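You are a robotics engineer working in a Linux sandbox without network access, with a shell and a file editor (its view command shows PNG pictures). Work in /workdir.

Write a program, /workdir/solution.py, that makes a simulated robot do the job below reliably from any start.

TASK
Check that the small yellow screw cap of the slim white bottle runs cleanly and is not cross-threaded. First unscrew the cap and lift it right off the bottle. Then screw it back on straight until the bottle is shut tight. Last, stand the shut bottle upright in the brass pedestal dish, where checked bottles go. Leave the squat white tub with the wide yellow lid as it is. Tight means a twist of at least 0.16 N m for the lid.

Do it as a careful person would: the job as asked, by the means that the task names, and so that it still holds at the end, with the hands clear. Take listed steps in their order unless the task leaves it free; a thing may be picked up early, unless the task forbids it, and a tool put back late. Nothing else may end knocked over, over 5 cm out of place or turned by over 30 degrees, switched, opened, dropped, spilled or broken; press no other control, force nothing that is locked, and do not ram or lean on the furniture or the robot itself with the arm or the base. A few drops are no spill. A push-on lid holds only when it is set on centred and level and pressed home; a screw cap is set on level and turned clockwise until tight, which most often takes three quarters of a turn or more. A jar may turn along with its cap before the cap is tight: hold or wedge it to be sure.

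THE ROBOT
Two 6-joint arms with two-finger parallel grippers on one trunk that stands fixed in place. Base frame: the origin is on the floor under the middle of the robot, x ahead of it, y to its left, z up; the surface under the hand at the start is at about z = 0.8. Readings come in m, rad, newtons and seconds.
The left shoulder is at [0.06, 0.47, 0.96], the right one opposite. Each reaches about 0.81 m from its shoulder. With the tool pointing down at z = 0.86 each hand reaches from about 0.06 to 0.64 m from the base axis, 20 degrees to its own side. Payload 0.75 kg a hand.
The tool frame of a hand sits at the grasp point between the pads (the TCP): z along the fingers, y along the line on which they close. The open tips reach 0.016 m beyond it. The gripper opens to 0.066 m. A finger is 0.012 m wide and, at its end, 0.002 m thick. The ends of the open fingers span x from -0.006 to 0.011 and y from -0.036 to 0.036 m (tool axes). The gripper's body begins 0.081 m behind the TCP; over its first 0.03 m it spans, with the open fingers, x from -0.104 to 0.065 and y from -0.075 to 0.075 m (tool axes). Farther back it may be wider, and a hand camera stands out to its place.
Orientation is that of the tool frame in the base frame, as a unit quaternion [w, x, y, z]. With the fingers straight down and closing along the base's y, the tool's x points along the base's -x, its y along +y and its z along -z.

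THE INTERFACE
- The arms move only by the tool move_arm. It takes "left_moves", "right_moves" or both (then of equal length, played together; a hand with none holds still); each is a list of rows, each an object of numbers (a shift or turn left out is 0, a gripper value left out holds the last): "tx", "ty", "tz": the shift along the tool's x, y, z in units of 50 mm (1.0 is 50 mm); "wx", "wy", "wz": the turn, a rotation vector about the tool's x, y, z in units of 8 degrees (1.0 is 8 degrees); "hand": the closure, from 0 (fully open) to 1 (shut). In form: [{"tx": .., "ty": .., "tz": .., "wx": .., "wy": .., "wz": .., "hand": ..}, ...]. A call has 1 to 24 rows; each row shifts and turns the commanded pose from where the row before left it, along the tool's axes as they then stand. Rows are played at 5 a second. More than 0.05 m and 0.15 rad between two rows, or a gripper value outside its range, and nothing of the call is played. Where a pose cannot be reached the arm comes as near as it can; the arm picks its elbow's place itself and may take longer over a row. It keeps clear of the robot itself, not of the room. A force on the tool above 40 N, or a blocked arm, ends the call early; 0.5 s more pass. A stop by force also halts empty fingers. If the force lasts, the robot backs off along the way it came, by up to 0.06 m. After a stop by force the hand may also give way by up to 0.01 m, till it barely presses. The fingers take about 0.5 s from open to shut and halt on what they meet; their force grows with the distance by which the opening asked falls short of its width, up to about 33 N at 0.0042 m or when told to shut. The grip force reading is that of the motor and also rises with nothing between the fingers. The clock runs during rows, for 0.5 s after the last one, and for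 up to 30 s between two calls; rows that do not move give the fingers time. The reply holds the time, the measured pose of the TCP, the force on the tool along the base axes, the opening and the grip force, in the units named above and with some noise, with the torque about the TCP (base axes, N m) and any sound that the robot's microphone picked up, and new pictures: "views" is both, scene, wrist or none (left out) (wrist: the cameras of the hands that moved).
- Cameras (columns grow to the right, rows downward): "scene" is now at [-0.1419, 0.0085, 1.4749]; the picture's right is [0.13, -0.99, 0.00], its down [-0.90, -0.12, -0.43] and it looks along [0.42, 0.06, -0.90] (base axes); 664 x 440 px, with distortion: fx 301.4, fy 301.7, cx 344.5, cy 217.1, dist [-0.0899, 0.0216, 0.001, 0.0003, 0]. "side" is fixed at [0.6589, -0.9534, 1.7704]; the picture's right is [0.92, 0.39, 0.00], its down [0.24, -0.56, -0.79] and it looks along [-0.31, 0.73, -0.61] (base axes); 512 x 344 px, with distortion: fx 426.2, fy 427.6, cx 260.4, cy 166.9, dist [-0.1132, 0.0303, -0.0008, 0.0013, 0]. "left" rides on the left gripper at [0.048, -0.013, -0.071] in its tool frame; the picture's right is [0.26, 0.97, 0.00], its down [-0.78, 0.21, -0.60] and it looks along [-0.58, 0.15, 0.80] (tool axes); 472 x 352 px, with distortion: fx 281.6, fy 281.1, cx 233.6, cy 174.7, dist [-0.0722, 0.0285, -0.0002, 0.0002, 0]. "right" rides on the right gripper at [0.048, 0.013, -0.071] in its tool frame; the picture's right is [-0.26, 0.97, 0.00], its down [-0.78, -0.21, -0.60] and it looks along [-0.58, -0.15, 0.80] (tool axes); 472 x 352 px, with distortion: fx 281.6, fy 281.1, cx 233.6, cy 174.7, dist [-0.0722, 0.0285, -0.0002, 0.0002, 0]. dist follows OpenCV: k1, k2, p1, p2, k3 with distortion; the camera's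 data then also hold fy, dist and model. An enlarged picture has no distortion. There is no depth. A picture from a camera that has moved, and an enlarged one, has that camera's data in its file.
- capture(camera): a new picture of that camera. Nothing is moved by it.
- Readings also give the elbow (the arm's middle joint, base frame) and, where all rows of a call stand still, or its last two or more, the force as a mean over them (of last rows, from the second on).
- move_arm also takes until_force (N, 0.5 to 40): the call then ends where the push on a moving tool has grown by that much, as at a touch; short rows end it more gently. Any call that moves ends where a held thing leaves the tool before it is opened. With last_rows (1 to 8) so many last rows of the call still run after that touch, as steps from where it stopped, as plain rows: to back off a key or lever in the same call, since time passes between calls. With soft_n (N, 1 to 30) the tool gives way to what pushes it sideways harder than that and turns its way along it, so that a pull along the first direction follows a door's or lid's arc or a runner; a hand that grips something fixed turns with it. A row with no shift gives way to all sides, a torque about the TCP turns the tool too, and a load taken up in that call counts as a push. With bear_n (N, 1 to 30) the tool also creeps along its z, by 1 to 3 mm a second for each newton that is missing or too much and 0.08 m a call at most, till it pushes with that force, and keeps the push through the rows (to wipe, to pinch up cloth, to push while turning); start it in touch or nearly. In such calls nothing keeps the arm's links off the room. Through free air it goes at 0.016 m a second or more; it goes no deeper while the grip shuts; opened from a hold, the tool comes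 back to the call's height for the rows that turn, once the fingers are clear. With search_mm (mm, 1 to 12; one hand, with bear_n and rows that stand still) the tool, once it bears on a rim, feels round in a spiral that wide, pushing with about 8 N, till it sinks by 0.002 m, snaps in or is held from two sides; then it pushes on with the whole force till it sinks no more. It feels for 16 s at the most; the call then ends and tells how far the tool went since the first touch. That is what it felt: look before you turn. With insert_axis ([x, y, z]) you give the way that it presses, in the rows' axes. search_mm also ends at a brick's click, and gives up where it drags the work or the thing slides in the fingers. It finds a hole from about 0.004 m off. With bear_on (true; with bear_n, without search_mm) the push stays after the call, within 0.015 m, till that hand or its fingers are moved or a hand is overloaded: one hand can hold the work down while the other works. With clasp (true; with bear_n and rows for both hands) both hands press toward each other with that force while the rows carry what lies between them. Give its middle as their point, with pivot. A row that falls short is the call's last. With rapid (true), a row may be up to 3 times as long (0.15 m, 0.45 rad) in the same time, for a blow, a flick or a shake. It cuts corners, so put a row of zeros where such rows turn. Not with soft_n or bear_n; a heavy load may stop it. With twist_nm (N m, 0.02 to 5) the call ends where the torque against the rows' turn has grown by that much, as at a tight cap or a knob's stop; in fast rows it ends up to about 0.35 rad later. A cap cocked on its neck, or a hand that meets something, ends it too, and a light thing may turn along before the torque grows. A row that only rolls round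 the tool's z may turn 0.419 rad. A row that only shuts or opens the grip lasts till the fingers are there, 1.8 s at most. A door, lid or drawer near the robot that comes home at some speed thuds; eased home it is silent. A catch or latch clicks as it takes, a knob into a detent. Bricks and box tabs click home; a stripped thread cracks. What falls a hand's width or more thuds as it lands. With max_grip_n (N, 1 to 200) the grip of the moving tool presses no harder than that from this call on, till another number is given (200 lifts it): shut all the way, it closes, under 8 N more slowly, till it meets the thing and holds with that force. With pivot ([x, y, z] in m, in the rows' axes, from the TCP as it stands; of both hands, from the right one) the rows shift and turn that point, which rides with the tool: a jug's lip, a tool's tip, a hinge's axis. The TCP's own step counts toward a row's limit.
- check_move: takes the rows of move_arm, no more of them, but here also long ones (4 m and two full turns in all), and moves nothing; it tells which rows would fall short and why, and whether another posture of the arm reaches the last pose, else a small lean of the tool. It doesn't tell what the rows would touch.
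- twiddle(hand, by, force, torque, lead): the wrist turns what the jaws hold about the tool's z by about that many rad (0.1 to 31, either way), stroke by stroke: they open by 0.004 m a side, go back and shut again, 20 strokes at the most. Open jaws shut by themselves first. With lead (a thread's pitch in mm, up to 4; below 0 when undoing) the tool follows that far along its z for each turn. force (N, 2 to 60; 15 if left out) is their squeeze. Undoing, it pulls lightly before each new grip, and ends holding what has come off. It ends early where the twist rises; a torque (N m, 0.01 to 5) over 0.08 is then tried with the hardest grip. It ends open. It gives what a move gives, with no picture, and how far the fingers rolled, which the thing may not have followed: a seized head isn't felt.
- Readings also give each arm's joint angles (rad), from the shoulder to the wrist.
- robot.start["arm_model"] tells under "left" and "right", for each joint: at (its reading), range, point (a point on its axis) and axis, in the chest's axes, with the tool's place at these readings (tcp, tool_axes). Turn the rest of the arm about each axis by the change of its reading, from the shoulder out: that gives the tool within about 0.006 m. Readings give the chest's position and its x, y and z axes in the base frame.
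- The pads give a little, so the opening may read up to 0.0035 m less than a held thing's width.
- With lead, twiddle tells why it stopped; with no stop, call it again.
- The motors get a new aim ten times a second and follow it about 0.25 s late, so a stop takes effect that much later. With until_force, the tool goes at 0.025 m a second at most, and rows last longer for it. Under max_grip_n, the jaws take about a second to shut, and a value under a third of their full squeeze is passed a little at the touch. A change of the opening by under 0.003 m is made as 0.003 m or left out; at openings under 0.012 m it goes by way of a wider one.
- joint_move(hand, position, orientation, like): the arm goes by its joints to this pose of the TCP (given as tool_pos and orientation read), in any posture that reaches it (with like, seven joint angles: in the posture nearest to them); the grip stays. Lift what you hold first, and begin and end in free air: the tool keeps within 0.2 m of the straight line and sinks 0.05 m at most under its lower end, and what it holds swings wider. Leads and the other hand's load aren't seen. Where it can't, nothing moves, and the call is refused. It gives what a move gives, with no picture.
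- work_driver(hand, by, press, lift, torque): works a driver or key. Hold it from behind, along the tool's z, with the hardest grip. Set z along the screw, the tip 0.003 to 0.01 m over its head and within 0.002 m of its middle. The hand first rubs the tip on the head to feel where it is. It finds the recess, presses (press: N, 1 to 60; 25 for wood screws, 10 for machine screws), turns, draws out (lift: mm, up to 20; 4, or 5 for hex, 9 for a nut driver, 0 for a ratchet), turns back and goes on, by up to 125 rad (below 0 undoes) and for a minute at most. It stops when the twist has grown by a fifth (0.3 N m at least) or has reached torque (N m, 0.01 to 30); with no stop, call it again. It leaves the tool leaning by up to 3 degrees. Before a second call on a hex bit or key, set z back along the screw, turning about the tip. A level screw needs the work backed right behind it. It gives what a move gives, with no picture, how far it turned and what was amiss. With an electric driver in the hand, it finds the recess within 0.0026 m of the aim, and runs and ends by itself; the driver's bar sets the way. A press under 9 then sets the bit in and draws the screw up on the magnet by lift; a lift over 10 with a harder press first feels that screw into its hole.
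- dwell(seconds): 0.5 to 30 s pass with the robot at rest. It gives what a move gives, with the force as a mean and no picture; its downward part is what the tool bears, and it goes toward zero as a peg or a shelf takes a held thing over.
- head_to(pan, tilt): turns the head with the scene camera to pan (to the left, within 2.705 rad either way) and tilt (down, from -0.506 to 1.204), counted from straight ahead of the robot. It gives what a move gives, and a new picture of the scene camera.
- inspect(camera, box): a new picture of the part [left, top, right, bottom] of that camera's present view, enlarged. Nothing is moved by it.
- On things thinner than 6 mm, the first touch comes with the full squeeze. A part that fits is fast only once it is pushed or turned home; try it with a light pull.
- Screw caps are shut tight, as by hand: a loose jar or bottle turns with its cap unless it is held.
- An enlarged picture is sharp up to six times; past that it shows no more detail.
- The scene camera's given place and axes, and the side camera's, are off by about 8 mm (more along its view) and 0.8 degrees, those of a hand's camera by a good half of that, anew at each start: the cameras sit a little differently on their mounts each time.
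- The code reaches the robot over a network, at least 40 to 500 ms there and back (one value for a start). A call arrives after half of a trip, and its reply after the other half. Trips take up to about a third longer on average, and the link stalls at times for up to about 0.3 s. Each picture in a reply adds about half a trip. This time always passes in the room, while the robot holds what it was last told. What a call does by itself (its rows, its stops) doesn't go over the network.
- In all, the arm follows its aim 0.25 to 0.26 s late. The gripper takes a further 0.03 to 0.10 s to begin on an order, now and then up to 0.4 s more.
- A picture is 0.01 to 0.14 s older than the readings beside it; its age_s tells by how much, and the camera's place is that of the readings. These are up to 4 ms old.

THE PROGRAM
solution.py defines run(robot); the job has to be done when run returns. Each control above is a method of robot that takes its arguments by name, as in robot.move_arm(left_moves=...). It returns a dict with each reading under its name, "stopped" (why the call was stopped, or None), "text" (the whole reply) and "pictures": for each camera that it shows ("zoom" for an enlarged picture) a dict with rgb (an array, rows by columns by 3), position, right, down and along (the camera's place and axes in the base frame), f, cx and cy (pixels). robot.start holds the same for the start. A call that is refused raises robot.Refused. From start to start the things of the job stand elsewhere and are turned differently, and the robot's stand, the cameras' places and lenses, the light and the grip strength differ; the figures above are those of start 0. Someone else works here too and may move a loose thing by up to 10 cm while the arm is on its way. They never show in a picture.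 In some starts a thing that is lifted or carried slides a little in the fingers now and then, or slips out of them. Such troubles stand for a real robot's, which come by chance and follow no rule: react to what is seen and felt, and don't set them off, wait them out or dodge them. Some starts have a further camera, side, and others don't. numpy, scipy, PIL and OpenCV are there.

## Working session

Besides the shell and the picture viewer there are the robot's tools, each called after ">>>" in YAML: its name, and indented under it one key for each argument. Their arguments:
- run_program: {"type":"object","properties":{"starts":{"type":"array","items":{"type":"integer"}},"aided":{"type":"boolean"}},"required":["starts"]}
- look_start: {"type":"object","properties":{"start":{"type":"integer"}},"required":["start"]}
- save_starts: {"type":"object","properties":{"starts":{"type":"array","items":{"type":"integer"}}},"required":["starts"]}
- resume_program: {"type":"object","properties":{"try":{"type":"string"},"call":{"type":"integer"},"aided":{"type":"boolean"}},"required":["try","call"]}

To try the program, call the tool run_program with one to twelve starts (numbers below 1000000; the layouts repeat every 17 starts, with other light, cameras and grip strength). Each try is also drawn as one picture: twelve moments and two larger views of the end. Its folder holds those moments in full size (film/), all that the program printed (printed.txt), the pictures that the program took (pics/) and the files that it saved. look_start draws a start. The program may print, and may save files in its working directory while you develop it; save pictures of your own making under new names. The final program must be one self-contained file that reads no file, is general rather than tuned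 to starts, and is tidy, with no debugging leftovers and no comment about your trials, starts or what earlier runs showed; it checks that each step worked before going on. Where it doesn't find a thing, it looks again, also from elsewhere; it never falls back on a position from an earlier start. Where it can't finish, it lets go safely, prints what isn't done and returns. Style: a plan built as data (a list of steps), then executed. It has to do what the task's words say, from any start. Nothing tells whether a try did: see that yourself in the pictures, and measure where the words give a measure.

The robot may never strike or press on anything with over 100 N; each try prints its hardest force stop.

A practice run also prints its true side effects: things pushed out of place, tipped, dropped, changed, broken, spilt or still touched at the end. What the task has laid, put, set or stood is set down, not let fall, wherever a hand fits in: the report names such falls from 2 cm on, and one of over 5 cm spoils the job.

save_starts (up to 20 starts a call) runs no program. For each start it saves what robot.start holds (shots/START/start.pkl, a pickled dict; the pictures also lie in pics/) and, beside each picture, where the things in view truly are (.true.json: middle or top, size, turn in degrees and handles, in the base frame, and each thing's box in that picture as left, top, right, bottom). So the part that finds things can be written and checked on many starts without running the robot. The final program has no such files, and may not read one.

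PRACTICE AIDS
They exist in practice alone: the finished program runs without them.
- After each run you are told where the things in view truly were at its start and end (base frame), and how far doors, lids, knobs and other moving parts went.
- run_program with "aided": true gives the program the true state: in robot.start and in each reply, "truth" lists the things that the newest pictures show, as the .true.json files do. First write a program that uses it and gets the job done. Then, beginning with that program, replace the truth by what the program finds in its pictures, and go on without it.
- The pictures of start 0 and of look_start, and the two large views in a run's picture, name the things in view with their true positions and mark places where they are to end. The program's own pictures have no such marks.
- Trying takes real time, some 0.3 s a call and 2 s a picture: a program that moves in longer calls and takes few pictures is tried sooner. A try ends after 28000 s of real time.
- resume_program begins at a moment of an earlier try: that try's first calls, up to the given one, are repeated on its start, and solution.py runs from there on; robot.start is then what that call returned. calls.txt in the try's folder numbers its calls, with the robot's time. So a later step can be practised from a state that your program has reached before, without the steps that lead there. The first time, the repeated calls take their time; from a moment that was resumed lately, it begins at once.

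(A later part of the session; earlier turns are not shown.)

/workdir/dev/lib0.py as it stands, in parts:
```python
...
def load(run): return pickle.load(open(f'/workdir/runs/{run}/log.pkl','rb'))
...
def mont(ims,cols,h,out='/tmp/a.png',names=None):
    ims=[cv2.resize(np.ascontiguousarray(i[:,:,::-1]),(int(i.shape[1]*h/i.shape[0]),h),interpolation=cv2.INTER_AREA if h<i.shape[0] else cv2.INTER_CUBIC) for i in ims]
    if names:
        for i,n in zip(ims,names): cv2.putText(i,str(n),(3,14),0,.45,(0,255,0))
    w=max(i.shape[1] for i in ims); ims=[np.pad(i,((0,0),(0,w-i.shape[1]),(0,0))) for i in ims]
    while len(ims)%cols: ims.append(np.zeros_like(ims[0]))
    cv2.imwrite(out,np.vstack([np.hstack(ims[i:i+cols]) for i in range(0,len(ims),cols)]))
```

View /workdir/runs/034_start108/film.png

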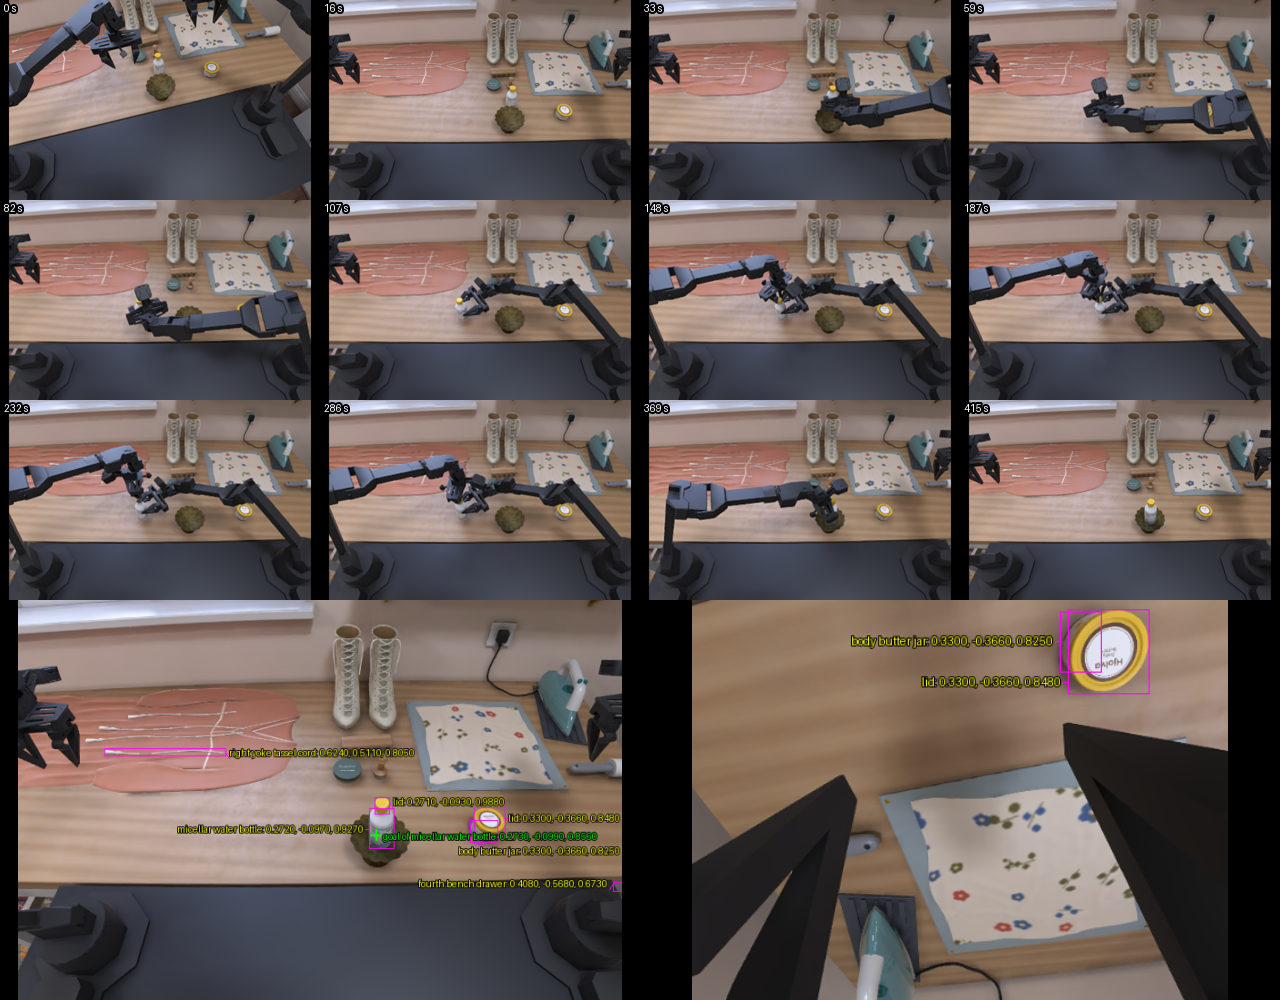

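```bash
cd /workdir; ls runs/034_start102/pics | sed -n '1,4p;40,44p'; tail -3 runs/034_start102/calls.txt; f=$(ls runs/034_start102/pics/*.json | tail -1); echo $f; head -c 500 $f
```

```text
000_left.json
000_left.png
000_right.json
000_right.png
029_zoom.png
030_zoom.json
030_zoom.png
036_zoom.json
036_zoom.png
199 235.6 s head_to
200 235.7 s inspect
201 235.8 s inspect
runs/034_start102/pics/230_zoom.json
{"position": [-0.1251, 0.0001, 1.4917], "right": [0.0014, -1.0, 0.0], "down": [-0.7844, -0.0011, -0.6203], "along": [0.6203, 0.0009, -0.7844], "f": 1375.9, "cx": 1123.9, "cy": 122.6, "age_s": 0.047}
```

>>> run_program:
  starts: [112,113,114,115,116,117,118,122,134,135]

```text
start 112: the program ran to its end; ended at 265 s after 214 calls; force stops 0; side effects: none; picture: runs/035_start112/film.png
truly, at the start (base frame, m): micellar water bottle middle [0.38, -0.094, 0.866], turned 43.0 degrees; pedestal dish top [0.264, 0.086, 0.856], turned 161.0 degrees; pedestal dish middle [0.264, 0.086, 0.838], turned 161.0 degrees; lid middle [0.38, -0.094, 0.927], turned 43.0 degrees; lid middle [0.33, -0.209, 0.848], turned -90.0 degrees; body butter jar middle [0.33, -0.209, 0.825], turned -90.0 degrees; polish lid middle [0.53, -0.04, 0.815], turned -90.0 degrees; polish tin middle [0.53, -0.04, 0.808], turned -90.0 degrees; polish dauber middle [0.52, -0.13, 0.837], turned -90.0 degrees
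truly, at the end (base frame, m): micellar water bottle middle [0.265, 0.087, 0.927], turned 62.0 degrees; pedestal dish top [0.264, 0.086, 0.856], turned 161.0 degrees; lid middle [0.33, -0.209, 0.848], turned -90.0 degrees; body butter jar middle [0.33, -0.209, 0.825], turned -90.0 degrees; lid middle [0.268, 0.088, 0.988], turned -81.0 degrees; right yoke tassel cord middle [0.624, 0.511, 0.805]; fourth bench drawer middle [0.408, -0.568, 0.673], slid to 0.0 (shut 0.0, open 0.34)
truly, parts that move: fourth bench drawer slides from 0 (shut) to 340 (open) mm: 0 at the start, 0 to 0 on the way, 0 at the end
The cap is off, 47 mm above the neck.
The cap is tight at 0.32 N m after 0.7 turns.
The bottle stands in the dish, 4 degrees off upright.
All done.

start 113: the program ran to its end; ended at 354 s after 274 calls; force stops 0; side effects: none; picture: runs/035_start113/film.png
truly, at the start (base frame, m): micellar water bottle middle [0.388, 0.124, 0.866], turned 175.0 degrees; pedestal dish top [0.339, 0.279, 0.856], turned -17.0 degrees; pedestal dish middle [0.339, 0.279, 0.838], turned -17.0 degrees; lid middle [0.33, -0.206, 0.848], turned -90.0 degrees; lid middle [0.388, 0.124, 0.927], turned 175.0 degrees; body butter jar middle [0.33, -0.206, 0.825], turned -90.0 degrees; neck scarf middle [0.661, -0.451, 0.805], its own corners [[0.482, -0.262, 0.809], [0.478, -0.609, 0.805], [0.82, -0.625, 0.812], [0.825, -0.279, 0.805]], 100% lying open; fourth bench drawer middle [0.408, -0.568, 0.673], slid to 0.0 (shut 0.0, open 0.34); polish dauber middle [0.52, -0.13, 0.837], turned -90.0 degrees; lint roller middle [0.52, -0.78, 0.826], turned -90.0 degrees
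truly, at the end (base frame, m): micellar water bottle middle [0.339, 0.28, 0.927], turned -171.0 degrees; pedestal dish top [0.339, 0.279, 0.856], turned -17.0 degrees; lid middle [0.34, 0.283, 0.988], turned 60.0 degrees; pedestal dish middle [0.339, 0.279, 0.838], turned -17.0 degrees; lid middle [0.33, -0.206, 0.848], turned -90.0 degrees; body butter jar middle [0.33, -0.206, 0.825], turned -90.0 degrees; right yoke tassel cord middle [0.624, 0.511, 0.805]; fourth bench drawer middle [0.408, -0.568, 0.673], slid to 0.0 (shut 0.0, open 0.34)
truly, parts that move: fourth bench drawer slides from 0 (shut) to 340 (open) mm: 0 at the start, 0 to 0 on the way, 0 at the end
Could not take hold of the bottle: the fingers did not close on the bottle. Trying again.
The cap is off, 47 mm above the neck.
The cap is tight at 0.28 N m after 0.7 turns.
The bottle stands in the dish, 3 degrees off upright.
All done.

start 114: the program ran to its end; ended at 370 s after 262 calls; force stops 0; side effects: none; picture: runs/035_start114/film.png
truly, at the start (base frame, m): micellar water bottle middle [0.342, -0.202, 0.866], turned -42.0 degrees; pedestal dish top [0.431, 0.033, 0.856], turned 46.0 degrees; lid middle [0.342, -0.202, 0.927], turned -42.0 degrees; pedestal dish middle [0.431, 0.033, 0.838], turned 46.0 degrees; lid middle [0.43, -0.399, 0.848], turned -90.0 degrees; body butter jar middle [0.43, -0.399, 0.825], turned -90.0 degrees; polish dauber middle [0.62, -0.08, 0.837], turned -90.0 degrees; polish lid middle [0.63, 0.01, 0.815], turned -90.0 degrees; polish tin middle [0.63, 0.01, 0.808], turned -90.0 degrees; third bench drawer middle [0.508, -0.013, 0.673], slid to -0.0 (shut 0.0, open 0.34)
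truly, at the end (base frame, m): micellar water bottle middle [0.431, 0.034, 0.927], turned -25.0 degrees; pedestal dish top [0.433, 0.035, 0.856], turned 47.0 degrees; lid middle [0.43, -0.399, 0.848], turned -90.0 degrees; body butter jar middle [0.43, -0.399, 0.825], turned -90.0 degrees
truly, parts that move: third bench drawer slides from 0 (shut) to 340 (open) mm: -0 at the start, -0 to -0 on the way, -0 at the end; fourth bench drawer slides from 0 (shut) to 340 (open) mm: 0 at the start, 0 to 0 on the way, 0 at the end
The cap is off, 47 mm above the neck.
The cap is tight at 0.26 N m after 0.7 turns.
The bottle stands in the dish, 4 degrees off upright.
All done.

start 115: the program ran to its end; ended at 303 s after 228 calls; force stops 0; side effects: none; picture: runs/035_start115/film.png
truly, at the start (base frame, m): micellar water bottle middle [0.334, -0.055, 0.866], turned -104.0 degrees; pedestal dish top [0.381, 0.334, 0.856], turned 13.0 degrees; lid middle [0.334, -0.055, 0.927], turned -104.0 degrees; lid middle [0.38, -0.137, 0.848], turned -90.0 degrees; body butter jar middle [0.38, -0.137, 0.825], turned -90.0 degrees; pedestal dish middle [0.381, 0.334, 0.838], turned 13.0 degrees; polish dauber middle [0.57, -0.13, 0.837], turned -90.0 degrees; polish lid middle [0.58, -0.04, 0.815], turned -90.0 degrees; polish tin middle [0.58, -0.04, 0.808], turned -90.0 degrees; third bench drawer middle [0.458, -0.063, 0.673], slid to -0.0 (shut 0.0, open 0.34)
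truly, at the end (base frame, m): micellar water bottle middle [0.381, 0.334, 0.927], turned -71.0 degrees; pedestal dish top [0.382, 0.333, 0.856], turned 13.0 degrees; lid middle [0.379, 0.334, 0.988], turned 155.0 degrees; pedestal dish middle [0.382, 0.333, 0.838], turned 13.0 degrees; lid middle [0.38, -0.137, 0.848], turned -90.0 degrees
truly, parts that move: third bench drawer slides from 0 (shut) to 340 (open) mm: -0 at the start, -0 to -0 on the way, -0 at the end; second bench drawer slides from 0 (shut) to 340 (open) mm: 0 at the start, 0 to 0 on the way, 0 at the end
The cap is off, 49 mm above the neck.
The cap is tight at 0.32 N m after 0.7 turns.
The bottle stands in the dish, 2 degrees off upright.
All done.

start 116: the program ran to its end; ended at 371 s after 260 calls; force stops 0; side effects: none; picture: runs/035_start116/film.png
truly, at the start (base frame, m): micellar water bottle middle [0.286, -0.307, 0.866], turned -113.0 degrees; pedestal dish top [0.345, 0.128, 0.856], turned -74.0 degrees; lid middle [0.286, -0.307, 0.927], turned -113.0 degrees; lid middle [0.33, -0.409, 0.848], turned -90.0 degrees; right yoke tassel cord middle [0.624, 0.561, 0.805]; body butter jar middle [0.33, -0.409, 0.825], turned -90.0 degrees; pedestal dish middle [0.345, 0.128, 0.838], turned -74.0 degrees; right neck tassel cord middle [0.696, 0.585, 0.805]; left neck tassel cord middle [0.738, 0.575, 0.805]
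truly, at the end (base frame, m): micellar water bottle middle [0.346, 0.127, 0.927], turned -71.0 degrees; pedestal dish top [0.347, 0.126, 0.856], turned -74.0 degrees; lid middle [0.33, -0.409, 0.848], turned -90.0 degrees; body butter jar middle [0.33, -0.409, 0.825], turned -90.0 degrees; lid middle [0.345, 0.127, 0.988], turned 153.0 degrees; right yoke tassel cord middle [0.624, 0.561, 0.805]; lint roller middle [0.52, -0.73, 0.826], turned -90.0 degrees; pedestal dish middle [0.347, 0.126, 0.838], turned -74.0 degrees
The cap is off, 48 mm above the neck.
The cap is tight at 0.27 N m after 0.7 turns.
The bottle stands in the dish, 2 degrees off upright.
All done.

start 117: the program ran to its end; ended at 280 s after 246 calls; force stops 0; side effects: none; picture: runs/035_start117/film.png
truly, at the start (base frame, m): micellar water bottle middle [0.393, -0.182, 0.866], turned 129.0 degrees; pedestal dish top [0.404, 0.118, 0.856], turned 154.0 degrees; lid middle [0.393, -0.182, 0.927], turned 129.0 degrees; lid middle [0.415, -0.36, 0.848], turned -90.0 degrees; body butter jar middle [0.415, -0.36, 0.825], turned -90.0 degrees; pedestal dish middle [0.404, 0.118, 0.838], turned 154.0 degrees; polish dauber middle [0.57, -0.18, 0.837], turned -90.0 degrees; polish lid middle [0.58, -0.09, 0.815], turned -90.0 degrees; polish tin middle [0.58, -0.09, 0.808], turned -90.0 degrees; shoe brush middle [0.675, -0.15, 0.82], turned -85.0 degrees; third bench drawer middle [0.458, -0.113, 0.673], slid to -0.0 (shut 0.0, open 0.34); neck scarf middle [0.71, -0.501, 0.805], its own corners [[0.532, -0.312, 0.809], [0.527, -0.659, 0.805], [0.87, -0.675, 0.812], [0.875, -0.329, 0.805]], 100% lying open
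truly, at the end (base frame, m): micellar water bottle middle [0.402, 0.117, 0.927], turned 156.0 degrees; pedestal dish top [0.405, 0.118, 0.856], turned 155.0 degrees; lid middle [0.415, -0.36, 0.848], turned -90.0 degrees; body butter jar middle [0.415, -0.36, 0.825], turned -90.0 degrees; lid middle [0.396, 0.115, 0.987], turned 15.0 degrees
truly, parts that move: third bench drawer slides from 0 (shut) to 340 (open) mm: -0 at the start, -0 to -0 on the way, -0 at the end; second bench drawer slides from 0 (shut) to 340 (open) mm: 0 at the start, 0 to 0 on the way, 0 at the end
The cap is off, 46 mm above the neck.
The cap is tight at 0.27 N m after 0.7 turns.
The bottle stands in the dish, 6 degrees off upright.
All done.

start 118: the program ran to its end; ended at 334 s after 234 calls; force stops 0; side effects: none; picture: runs/035_start118/film.png
truly, at the start (base frame, m): micellar water bottle middle [0.382, -0.215, 0.866], turned -54.0 degrees; pedestal dish top [0.457, 0.112, 0.856], turned 0.0 degrees; lid middle [0.382, -0.215, 0.927], turned -54.0 degrees; pedestal dish middle [0.457, 0.112, 0.838], turned 0.0 degrees; lid middle [0.43, -0.419, 0.848], turned -90.0 degrees; body butter jar middle [0.43, -0.419, 0.825], turned -90.0 degrees; polish lid middle [0.63, -0.09, 0.815], turned -90.0 degrees; polish tin middle [0.63, -0.09, 0.808], turned -90.0 degrees; polish dauber middle [0.62, -0.18, 0.837], turned -90.0 degrees
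truly, at the end (base frame, m): micellar water bottle middle [0.458, 0.111, 0.927], turned -35.0 degrees; pedestal dish top [0.457, 0.112, 0.856], turned 1.0 degrees; lid middle [0.43, -0.419, 0.848], turned -90.0 degrees; body butter jar middle [0.43, -0.419, 0.825], turned -90.0 degrees; lid middle [0.459, 0.11, 0.988], turned -161.0 degrees
truly, parts that move: third bench drawer slides from 0 (shut) to 340 (open) mm: -0 at the start, -0 to -0 on the way, -0 at the end; second bench drawer slides from 0 (shut) to 340 (open) mm: 0 at the start, 0 to 0 on the way, 0 at the end; fourth bench drawer slides from 0 (shut) to 340 (open) mm: 0 at the start, 0 to 0 on the way, 0 at the end
The cap is off, 47 mm above the neck.
The cap is tight at 0.32 N m after 0.7 turns.
The bottle stands in the dish, 2 degrees off upright.
All done.

start 122: the program ran to its end; ended at 337 s after 265 calls; force stops 0; side effects: none; picture: runs/035_start122/film.png
truly, at the start (base frame, m): micellar water bottle middle [0.443, -0.145, 0.866], turned -134.0 degrees; pedestal dish top [0.357, 0.209, 0.856], turned 89.0 degrees; lid middle [0.443, -0.145, 0.927], turned -134.0 degrees; pedestal dish middle [0.357, 0.209, 0.838], turned 89.0 degrees; lid middle [0.38, -0.262, 0.848], turned -90.0 degrees; body butter jar middle [0.38, -0.262, 0.825], turned -90.0 degrees; polish dauber middle [0.57, -0.18, 0.837], turned -90.0 degrees; polish lid middle [0.58, -0.09, 0.815], turned -90.0 degrees; polish tin middle [0.58, -0.09, 0.808], turned -90.0 degrees; third bench drawer middle [0.458, -0.113, 0.673], slid to -0.0 (shut 0.0, open 0.34); shoe brush middle [0.675, -0.15, 0.82], turned -85.0 degrees
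truly, at the end (base frame, m): micellar water bottle middle [0.356, 0.209, 0.927], turned -101.0 degrees; pedestal dish top [0.357, 0.208, 0.856], turned 90.0 degrees; lid middle [0.354, 0.211, 0.988], turned 116.0 degrees; lid middle [0.38, -0.262, 0.848], turned -90.0 degrees; body butter jar middle [0.38, -0.262, 0.825], turned -90.0 degrees; pedestal dish middle [0.357, 0.208, 0.838], turned 90.0 degrees
truly, parts that move: third bench drawer slides from 0 (shut) to 340 (open) mm: -0 at the start, -0 to -0 on the way, -0 at the end; second bench drawer slides from 0 (shut) to 340 (open) mm: 0 at the start, 0 to 0 on the way, 0 at the end
The cap is off, 51 mm above the neck.
The cap is tight at 0.28 N m after 0.7 turns.
The bottle stands in the dish, 3 degrees off upright.
All done.

start 134: the program ran to its end; ended at 472 s after 395 calls; force stops 0; side effects: none; picture: runs/035_start134/film.png
truly, at the start (base frame, m): micellar water bottle middle [0.393, -0.182, 0.866], turned 129.0 degrees; pedestal dish top [0.404, 0.118, 0.856], turned 154.0 degrees; lid middle [0.393, -0.182, 0.927], turned 129.0 degrees; pedestal dish middle [0.404, 0.118, 0.838], turned 154.0 degrees; lid middle [0.415, -0.36, 0.848], turned -90.0 degrees; body butter jar middle [0.415, -0.36, 0.825], turned -90.0 degrees; polish dauber middle [0.57, -0.18, 0.837], turned -90.0 degrees; polish lid middle [0.58, -0.09, 0.815], turned -90.0 degrees; polish tin middle [0.58, -0.09, 0.808], turned -90.0 degrees; shoe brush middle [0.675, -0.15, 0.82], turned -85.0 degrees; third bench drawer middle [0.458, -0.113, 0.673], slid to -0.0 (shut 0.0, open 0.34)
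truly, at the end (base frame, m): micellar water bottle middle [0.404, 0.118, 0.927], turned 110.0 degrees; pedestal dish top [0.404, 0.118, 0.856], turned 155.0 degrees; lid middle [0.415, -0.36, 0.848], turned -90.0 degrees; body butter jar middle [0.415, -0.36, 0.825], turned -90.0 degrees; lid middle [0.403, 0.119, 0.988], turned -36.0 degrees
truly, parts that move: third bench drawer slides from 0 (shut) to 340 (open) mm: -0 at the start, -0 to -0 on the way, -0 at the end; second bench drawer slides from 0 (shut) to 340 (open) mm: 0 at the start, 0 to 0 on the way, 0 at the end
The cap is off, 50 mm above the neck.
The cap is tight at 0.34 N m after 0.7 turns.
Could not pick the bottle up: the right arm was stopped in row 14 (right hand): the held thing left the tool. Trying again.
Could not pick the bottle up: the left arm was stopped in row 11 (left hand): the held thing left the tool. Trying again.
The bottle stands in the dish, 1 degrees off upright.
All done.

start 135: the program ran to its end; ended at 250 s after 214 calls; force stops 0; side effects: none; picture: runs/035_start135/film.png
truly, at the start (base frame, m): micellar water bottle middle [0.382, -0.215, 0.866], turned -54.0 degrees; pedestal dish top [0.457, 0.112, 0.856], turned 0.0 degrees; lid middle [0.382, -0.215, 0.927], turned -54.0 degrees; pedestal dish middle [0.457, 0.112, 0.838], turned 0.0 degrees; lid middle [0.43, -0.419, 0.848], turned -90.0 degrees; body butter jar middle [0.43, -0.419, 0.825], turned -90.0 degrees; polish dauber middle [0.62, -0.18, 0.837], turned -90.0 degrees
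truly, at the end (base frame, m): micellar water bottle middle [0.458, 0.111, 0.927], turned -35.0 degrees; pedestal dish top [0.457, 0.112, 0.856], turned 0.0 degrees; lid middle [0.43, -0.419, 0.848], turned -90.0 degrees; body butter jar middle [0.43, -0.419, 0.825], turned -90.0 degrees; lid middle [0.459, 0.108, 0.988], turned -160.0 degrees
truly, parts that move: third bench drawer slides from 0 (shut) to 340 (open) mm: -0 at the start, -0 to -0 on the way, -0 at the end; second bench drawer slides from 0 (shut) to 340 (open) mm: 0 at the start, 0 to 0 on the way, 0 at the end; fourth bench drawer slides from 0 (shut) to 340 (open) mm: 0 at the start, 0 to 0 on the way, 0 at the end
The cap is off, 51 mm above the neck.
The cap is tight at 0.30 N m after 0.7 turns.
The bottle stands in the dish, 3 degrees off upright.
All done.
```

```bash
cd /workdir/dev; cat > final_check.py <<'E'
import glob,json,cv2,numpy as np
from lib0 import mont
ims=[];names=[]
for d in sorted(glob.glob('/workdir/runs/03[45]_*')):
    J=[(f,json.load(open(f))) for f in sorted(glob.glob(d+'/pics/*_zoom.json'))]
    H=[(f,j) for f,j in J if j['position'][2]<1.12 and j['along'][2]<-.7]
    z=[j['position'][2] for f,j in H]
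    k=next(i for i in range(2,len(z)) if z[i]>z[i-1]+.035 and z[i-1]<z[i-2]+.005 and z[i-1]<1.04 and H[i][1]['f']>300 and H[i-1][1]['f']>300)
    for f in (H[k][0],J[-1][0]):
        ims.append(cv2.imread(f[:-4]+'png')[...,::-1].copy()); names.append(d.split('start')[1])
mont(ims,8,185,names=names)
E
python3 final_check.py; cp /tmp/a.png /tmp/final.png; python3 -c "
import cv2;print(cv2.imread('/tmp/final.png').shape)"
```

```text
(925, 2224, 3)
```

View /tmp/final.png

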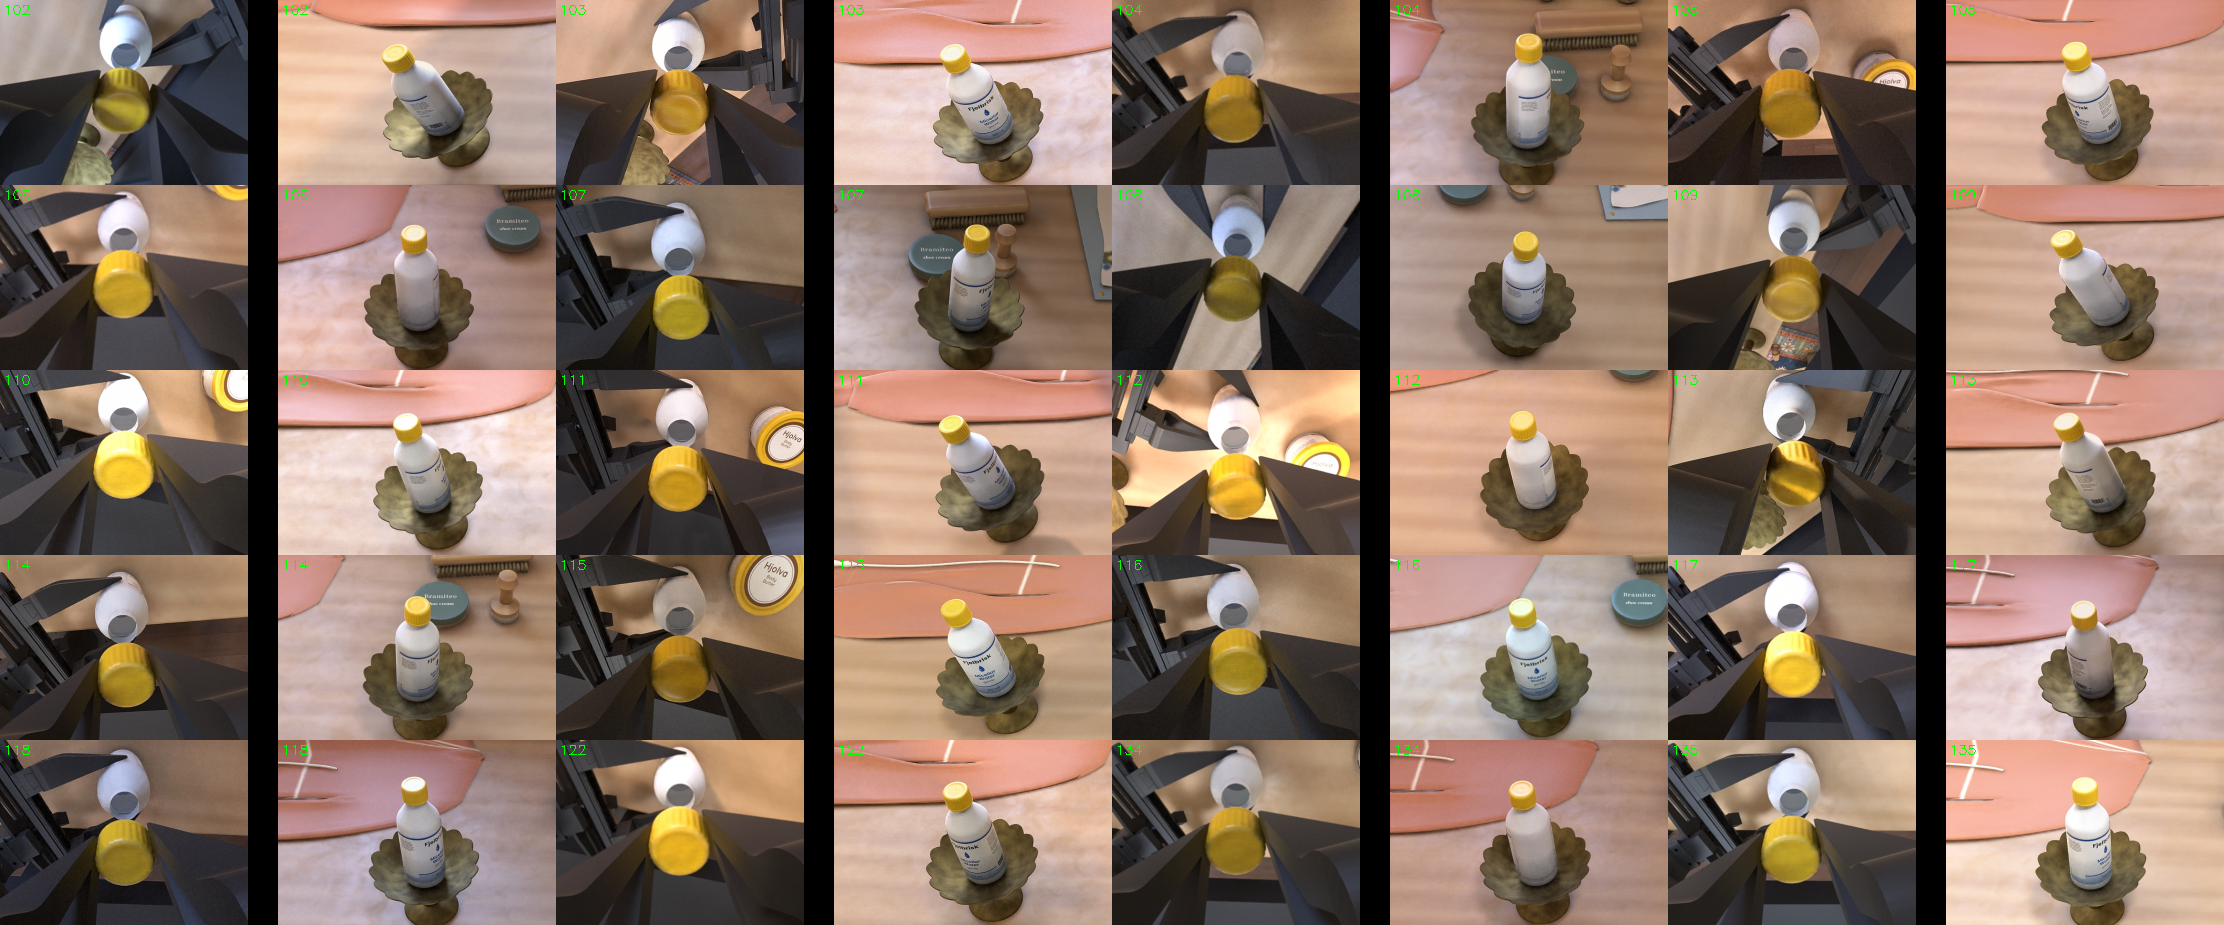

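View /workdir/runs/035_start134/film.png

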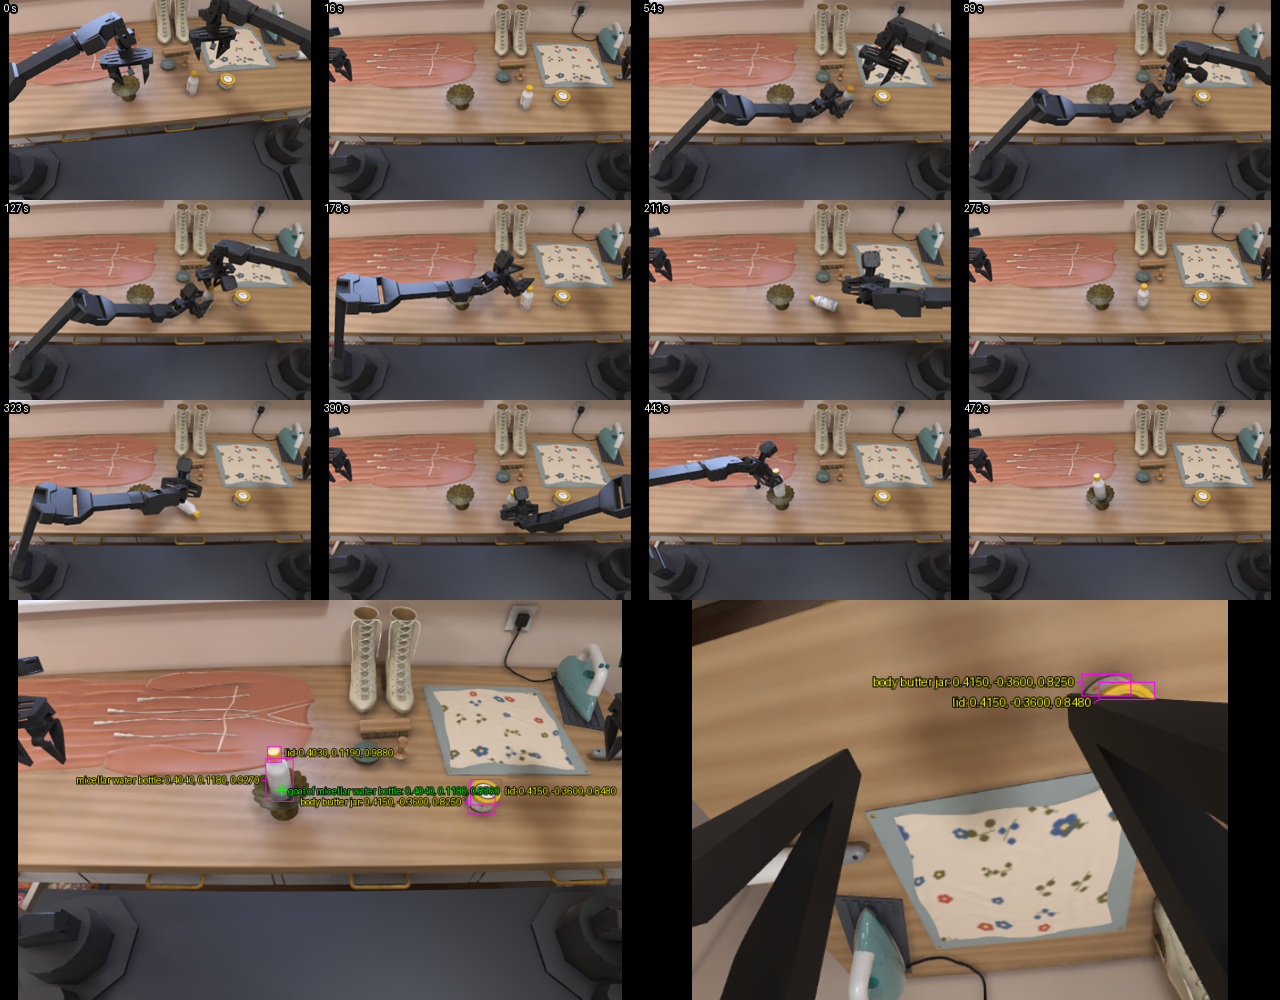

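```bash
cd /workdir && cmp solution.py dev/core.py && echo identical && python3 -c "import ast;ast.parse(open('solution.py').read());print('parses')" && wc -l solution.py && grep -nE "open\(|truth|pickle|imread|np\.load" solution.py; ls -d */ | tail -20
```

```text
identical
parses
1478 solution.py
dev/
pics/
runs/
shots/
start0/
```

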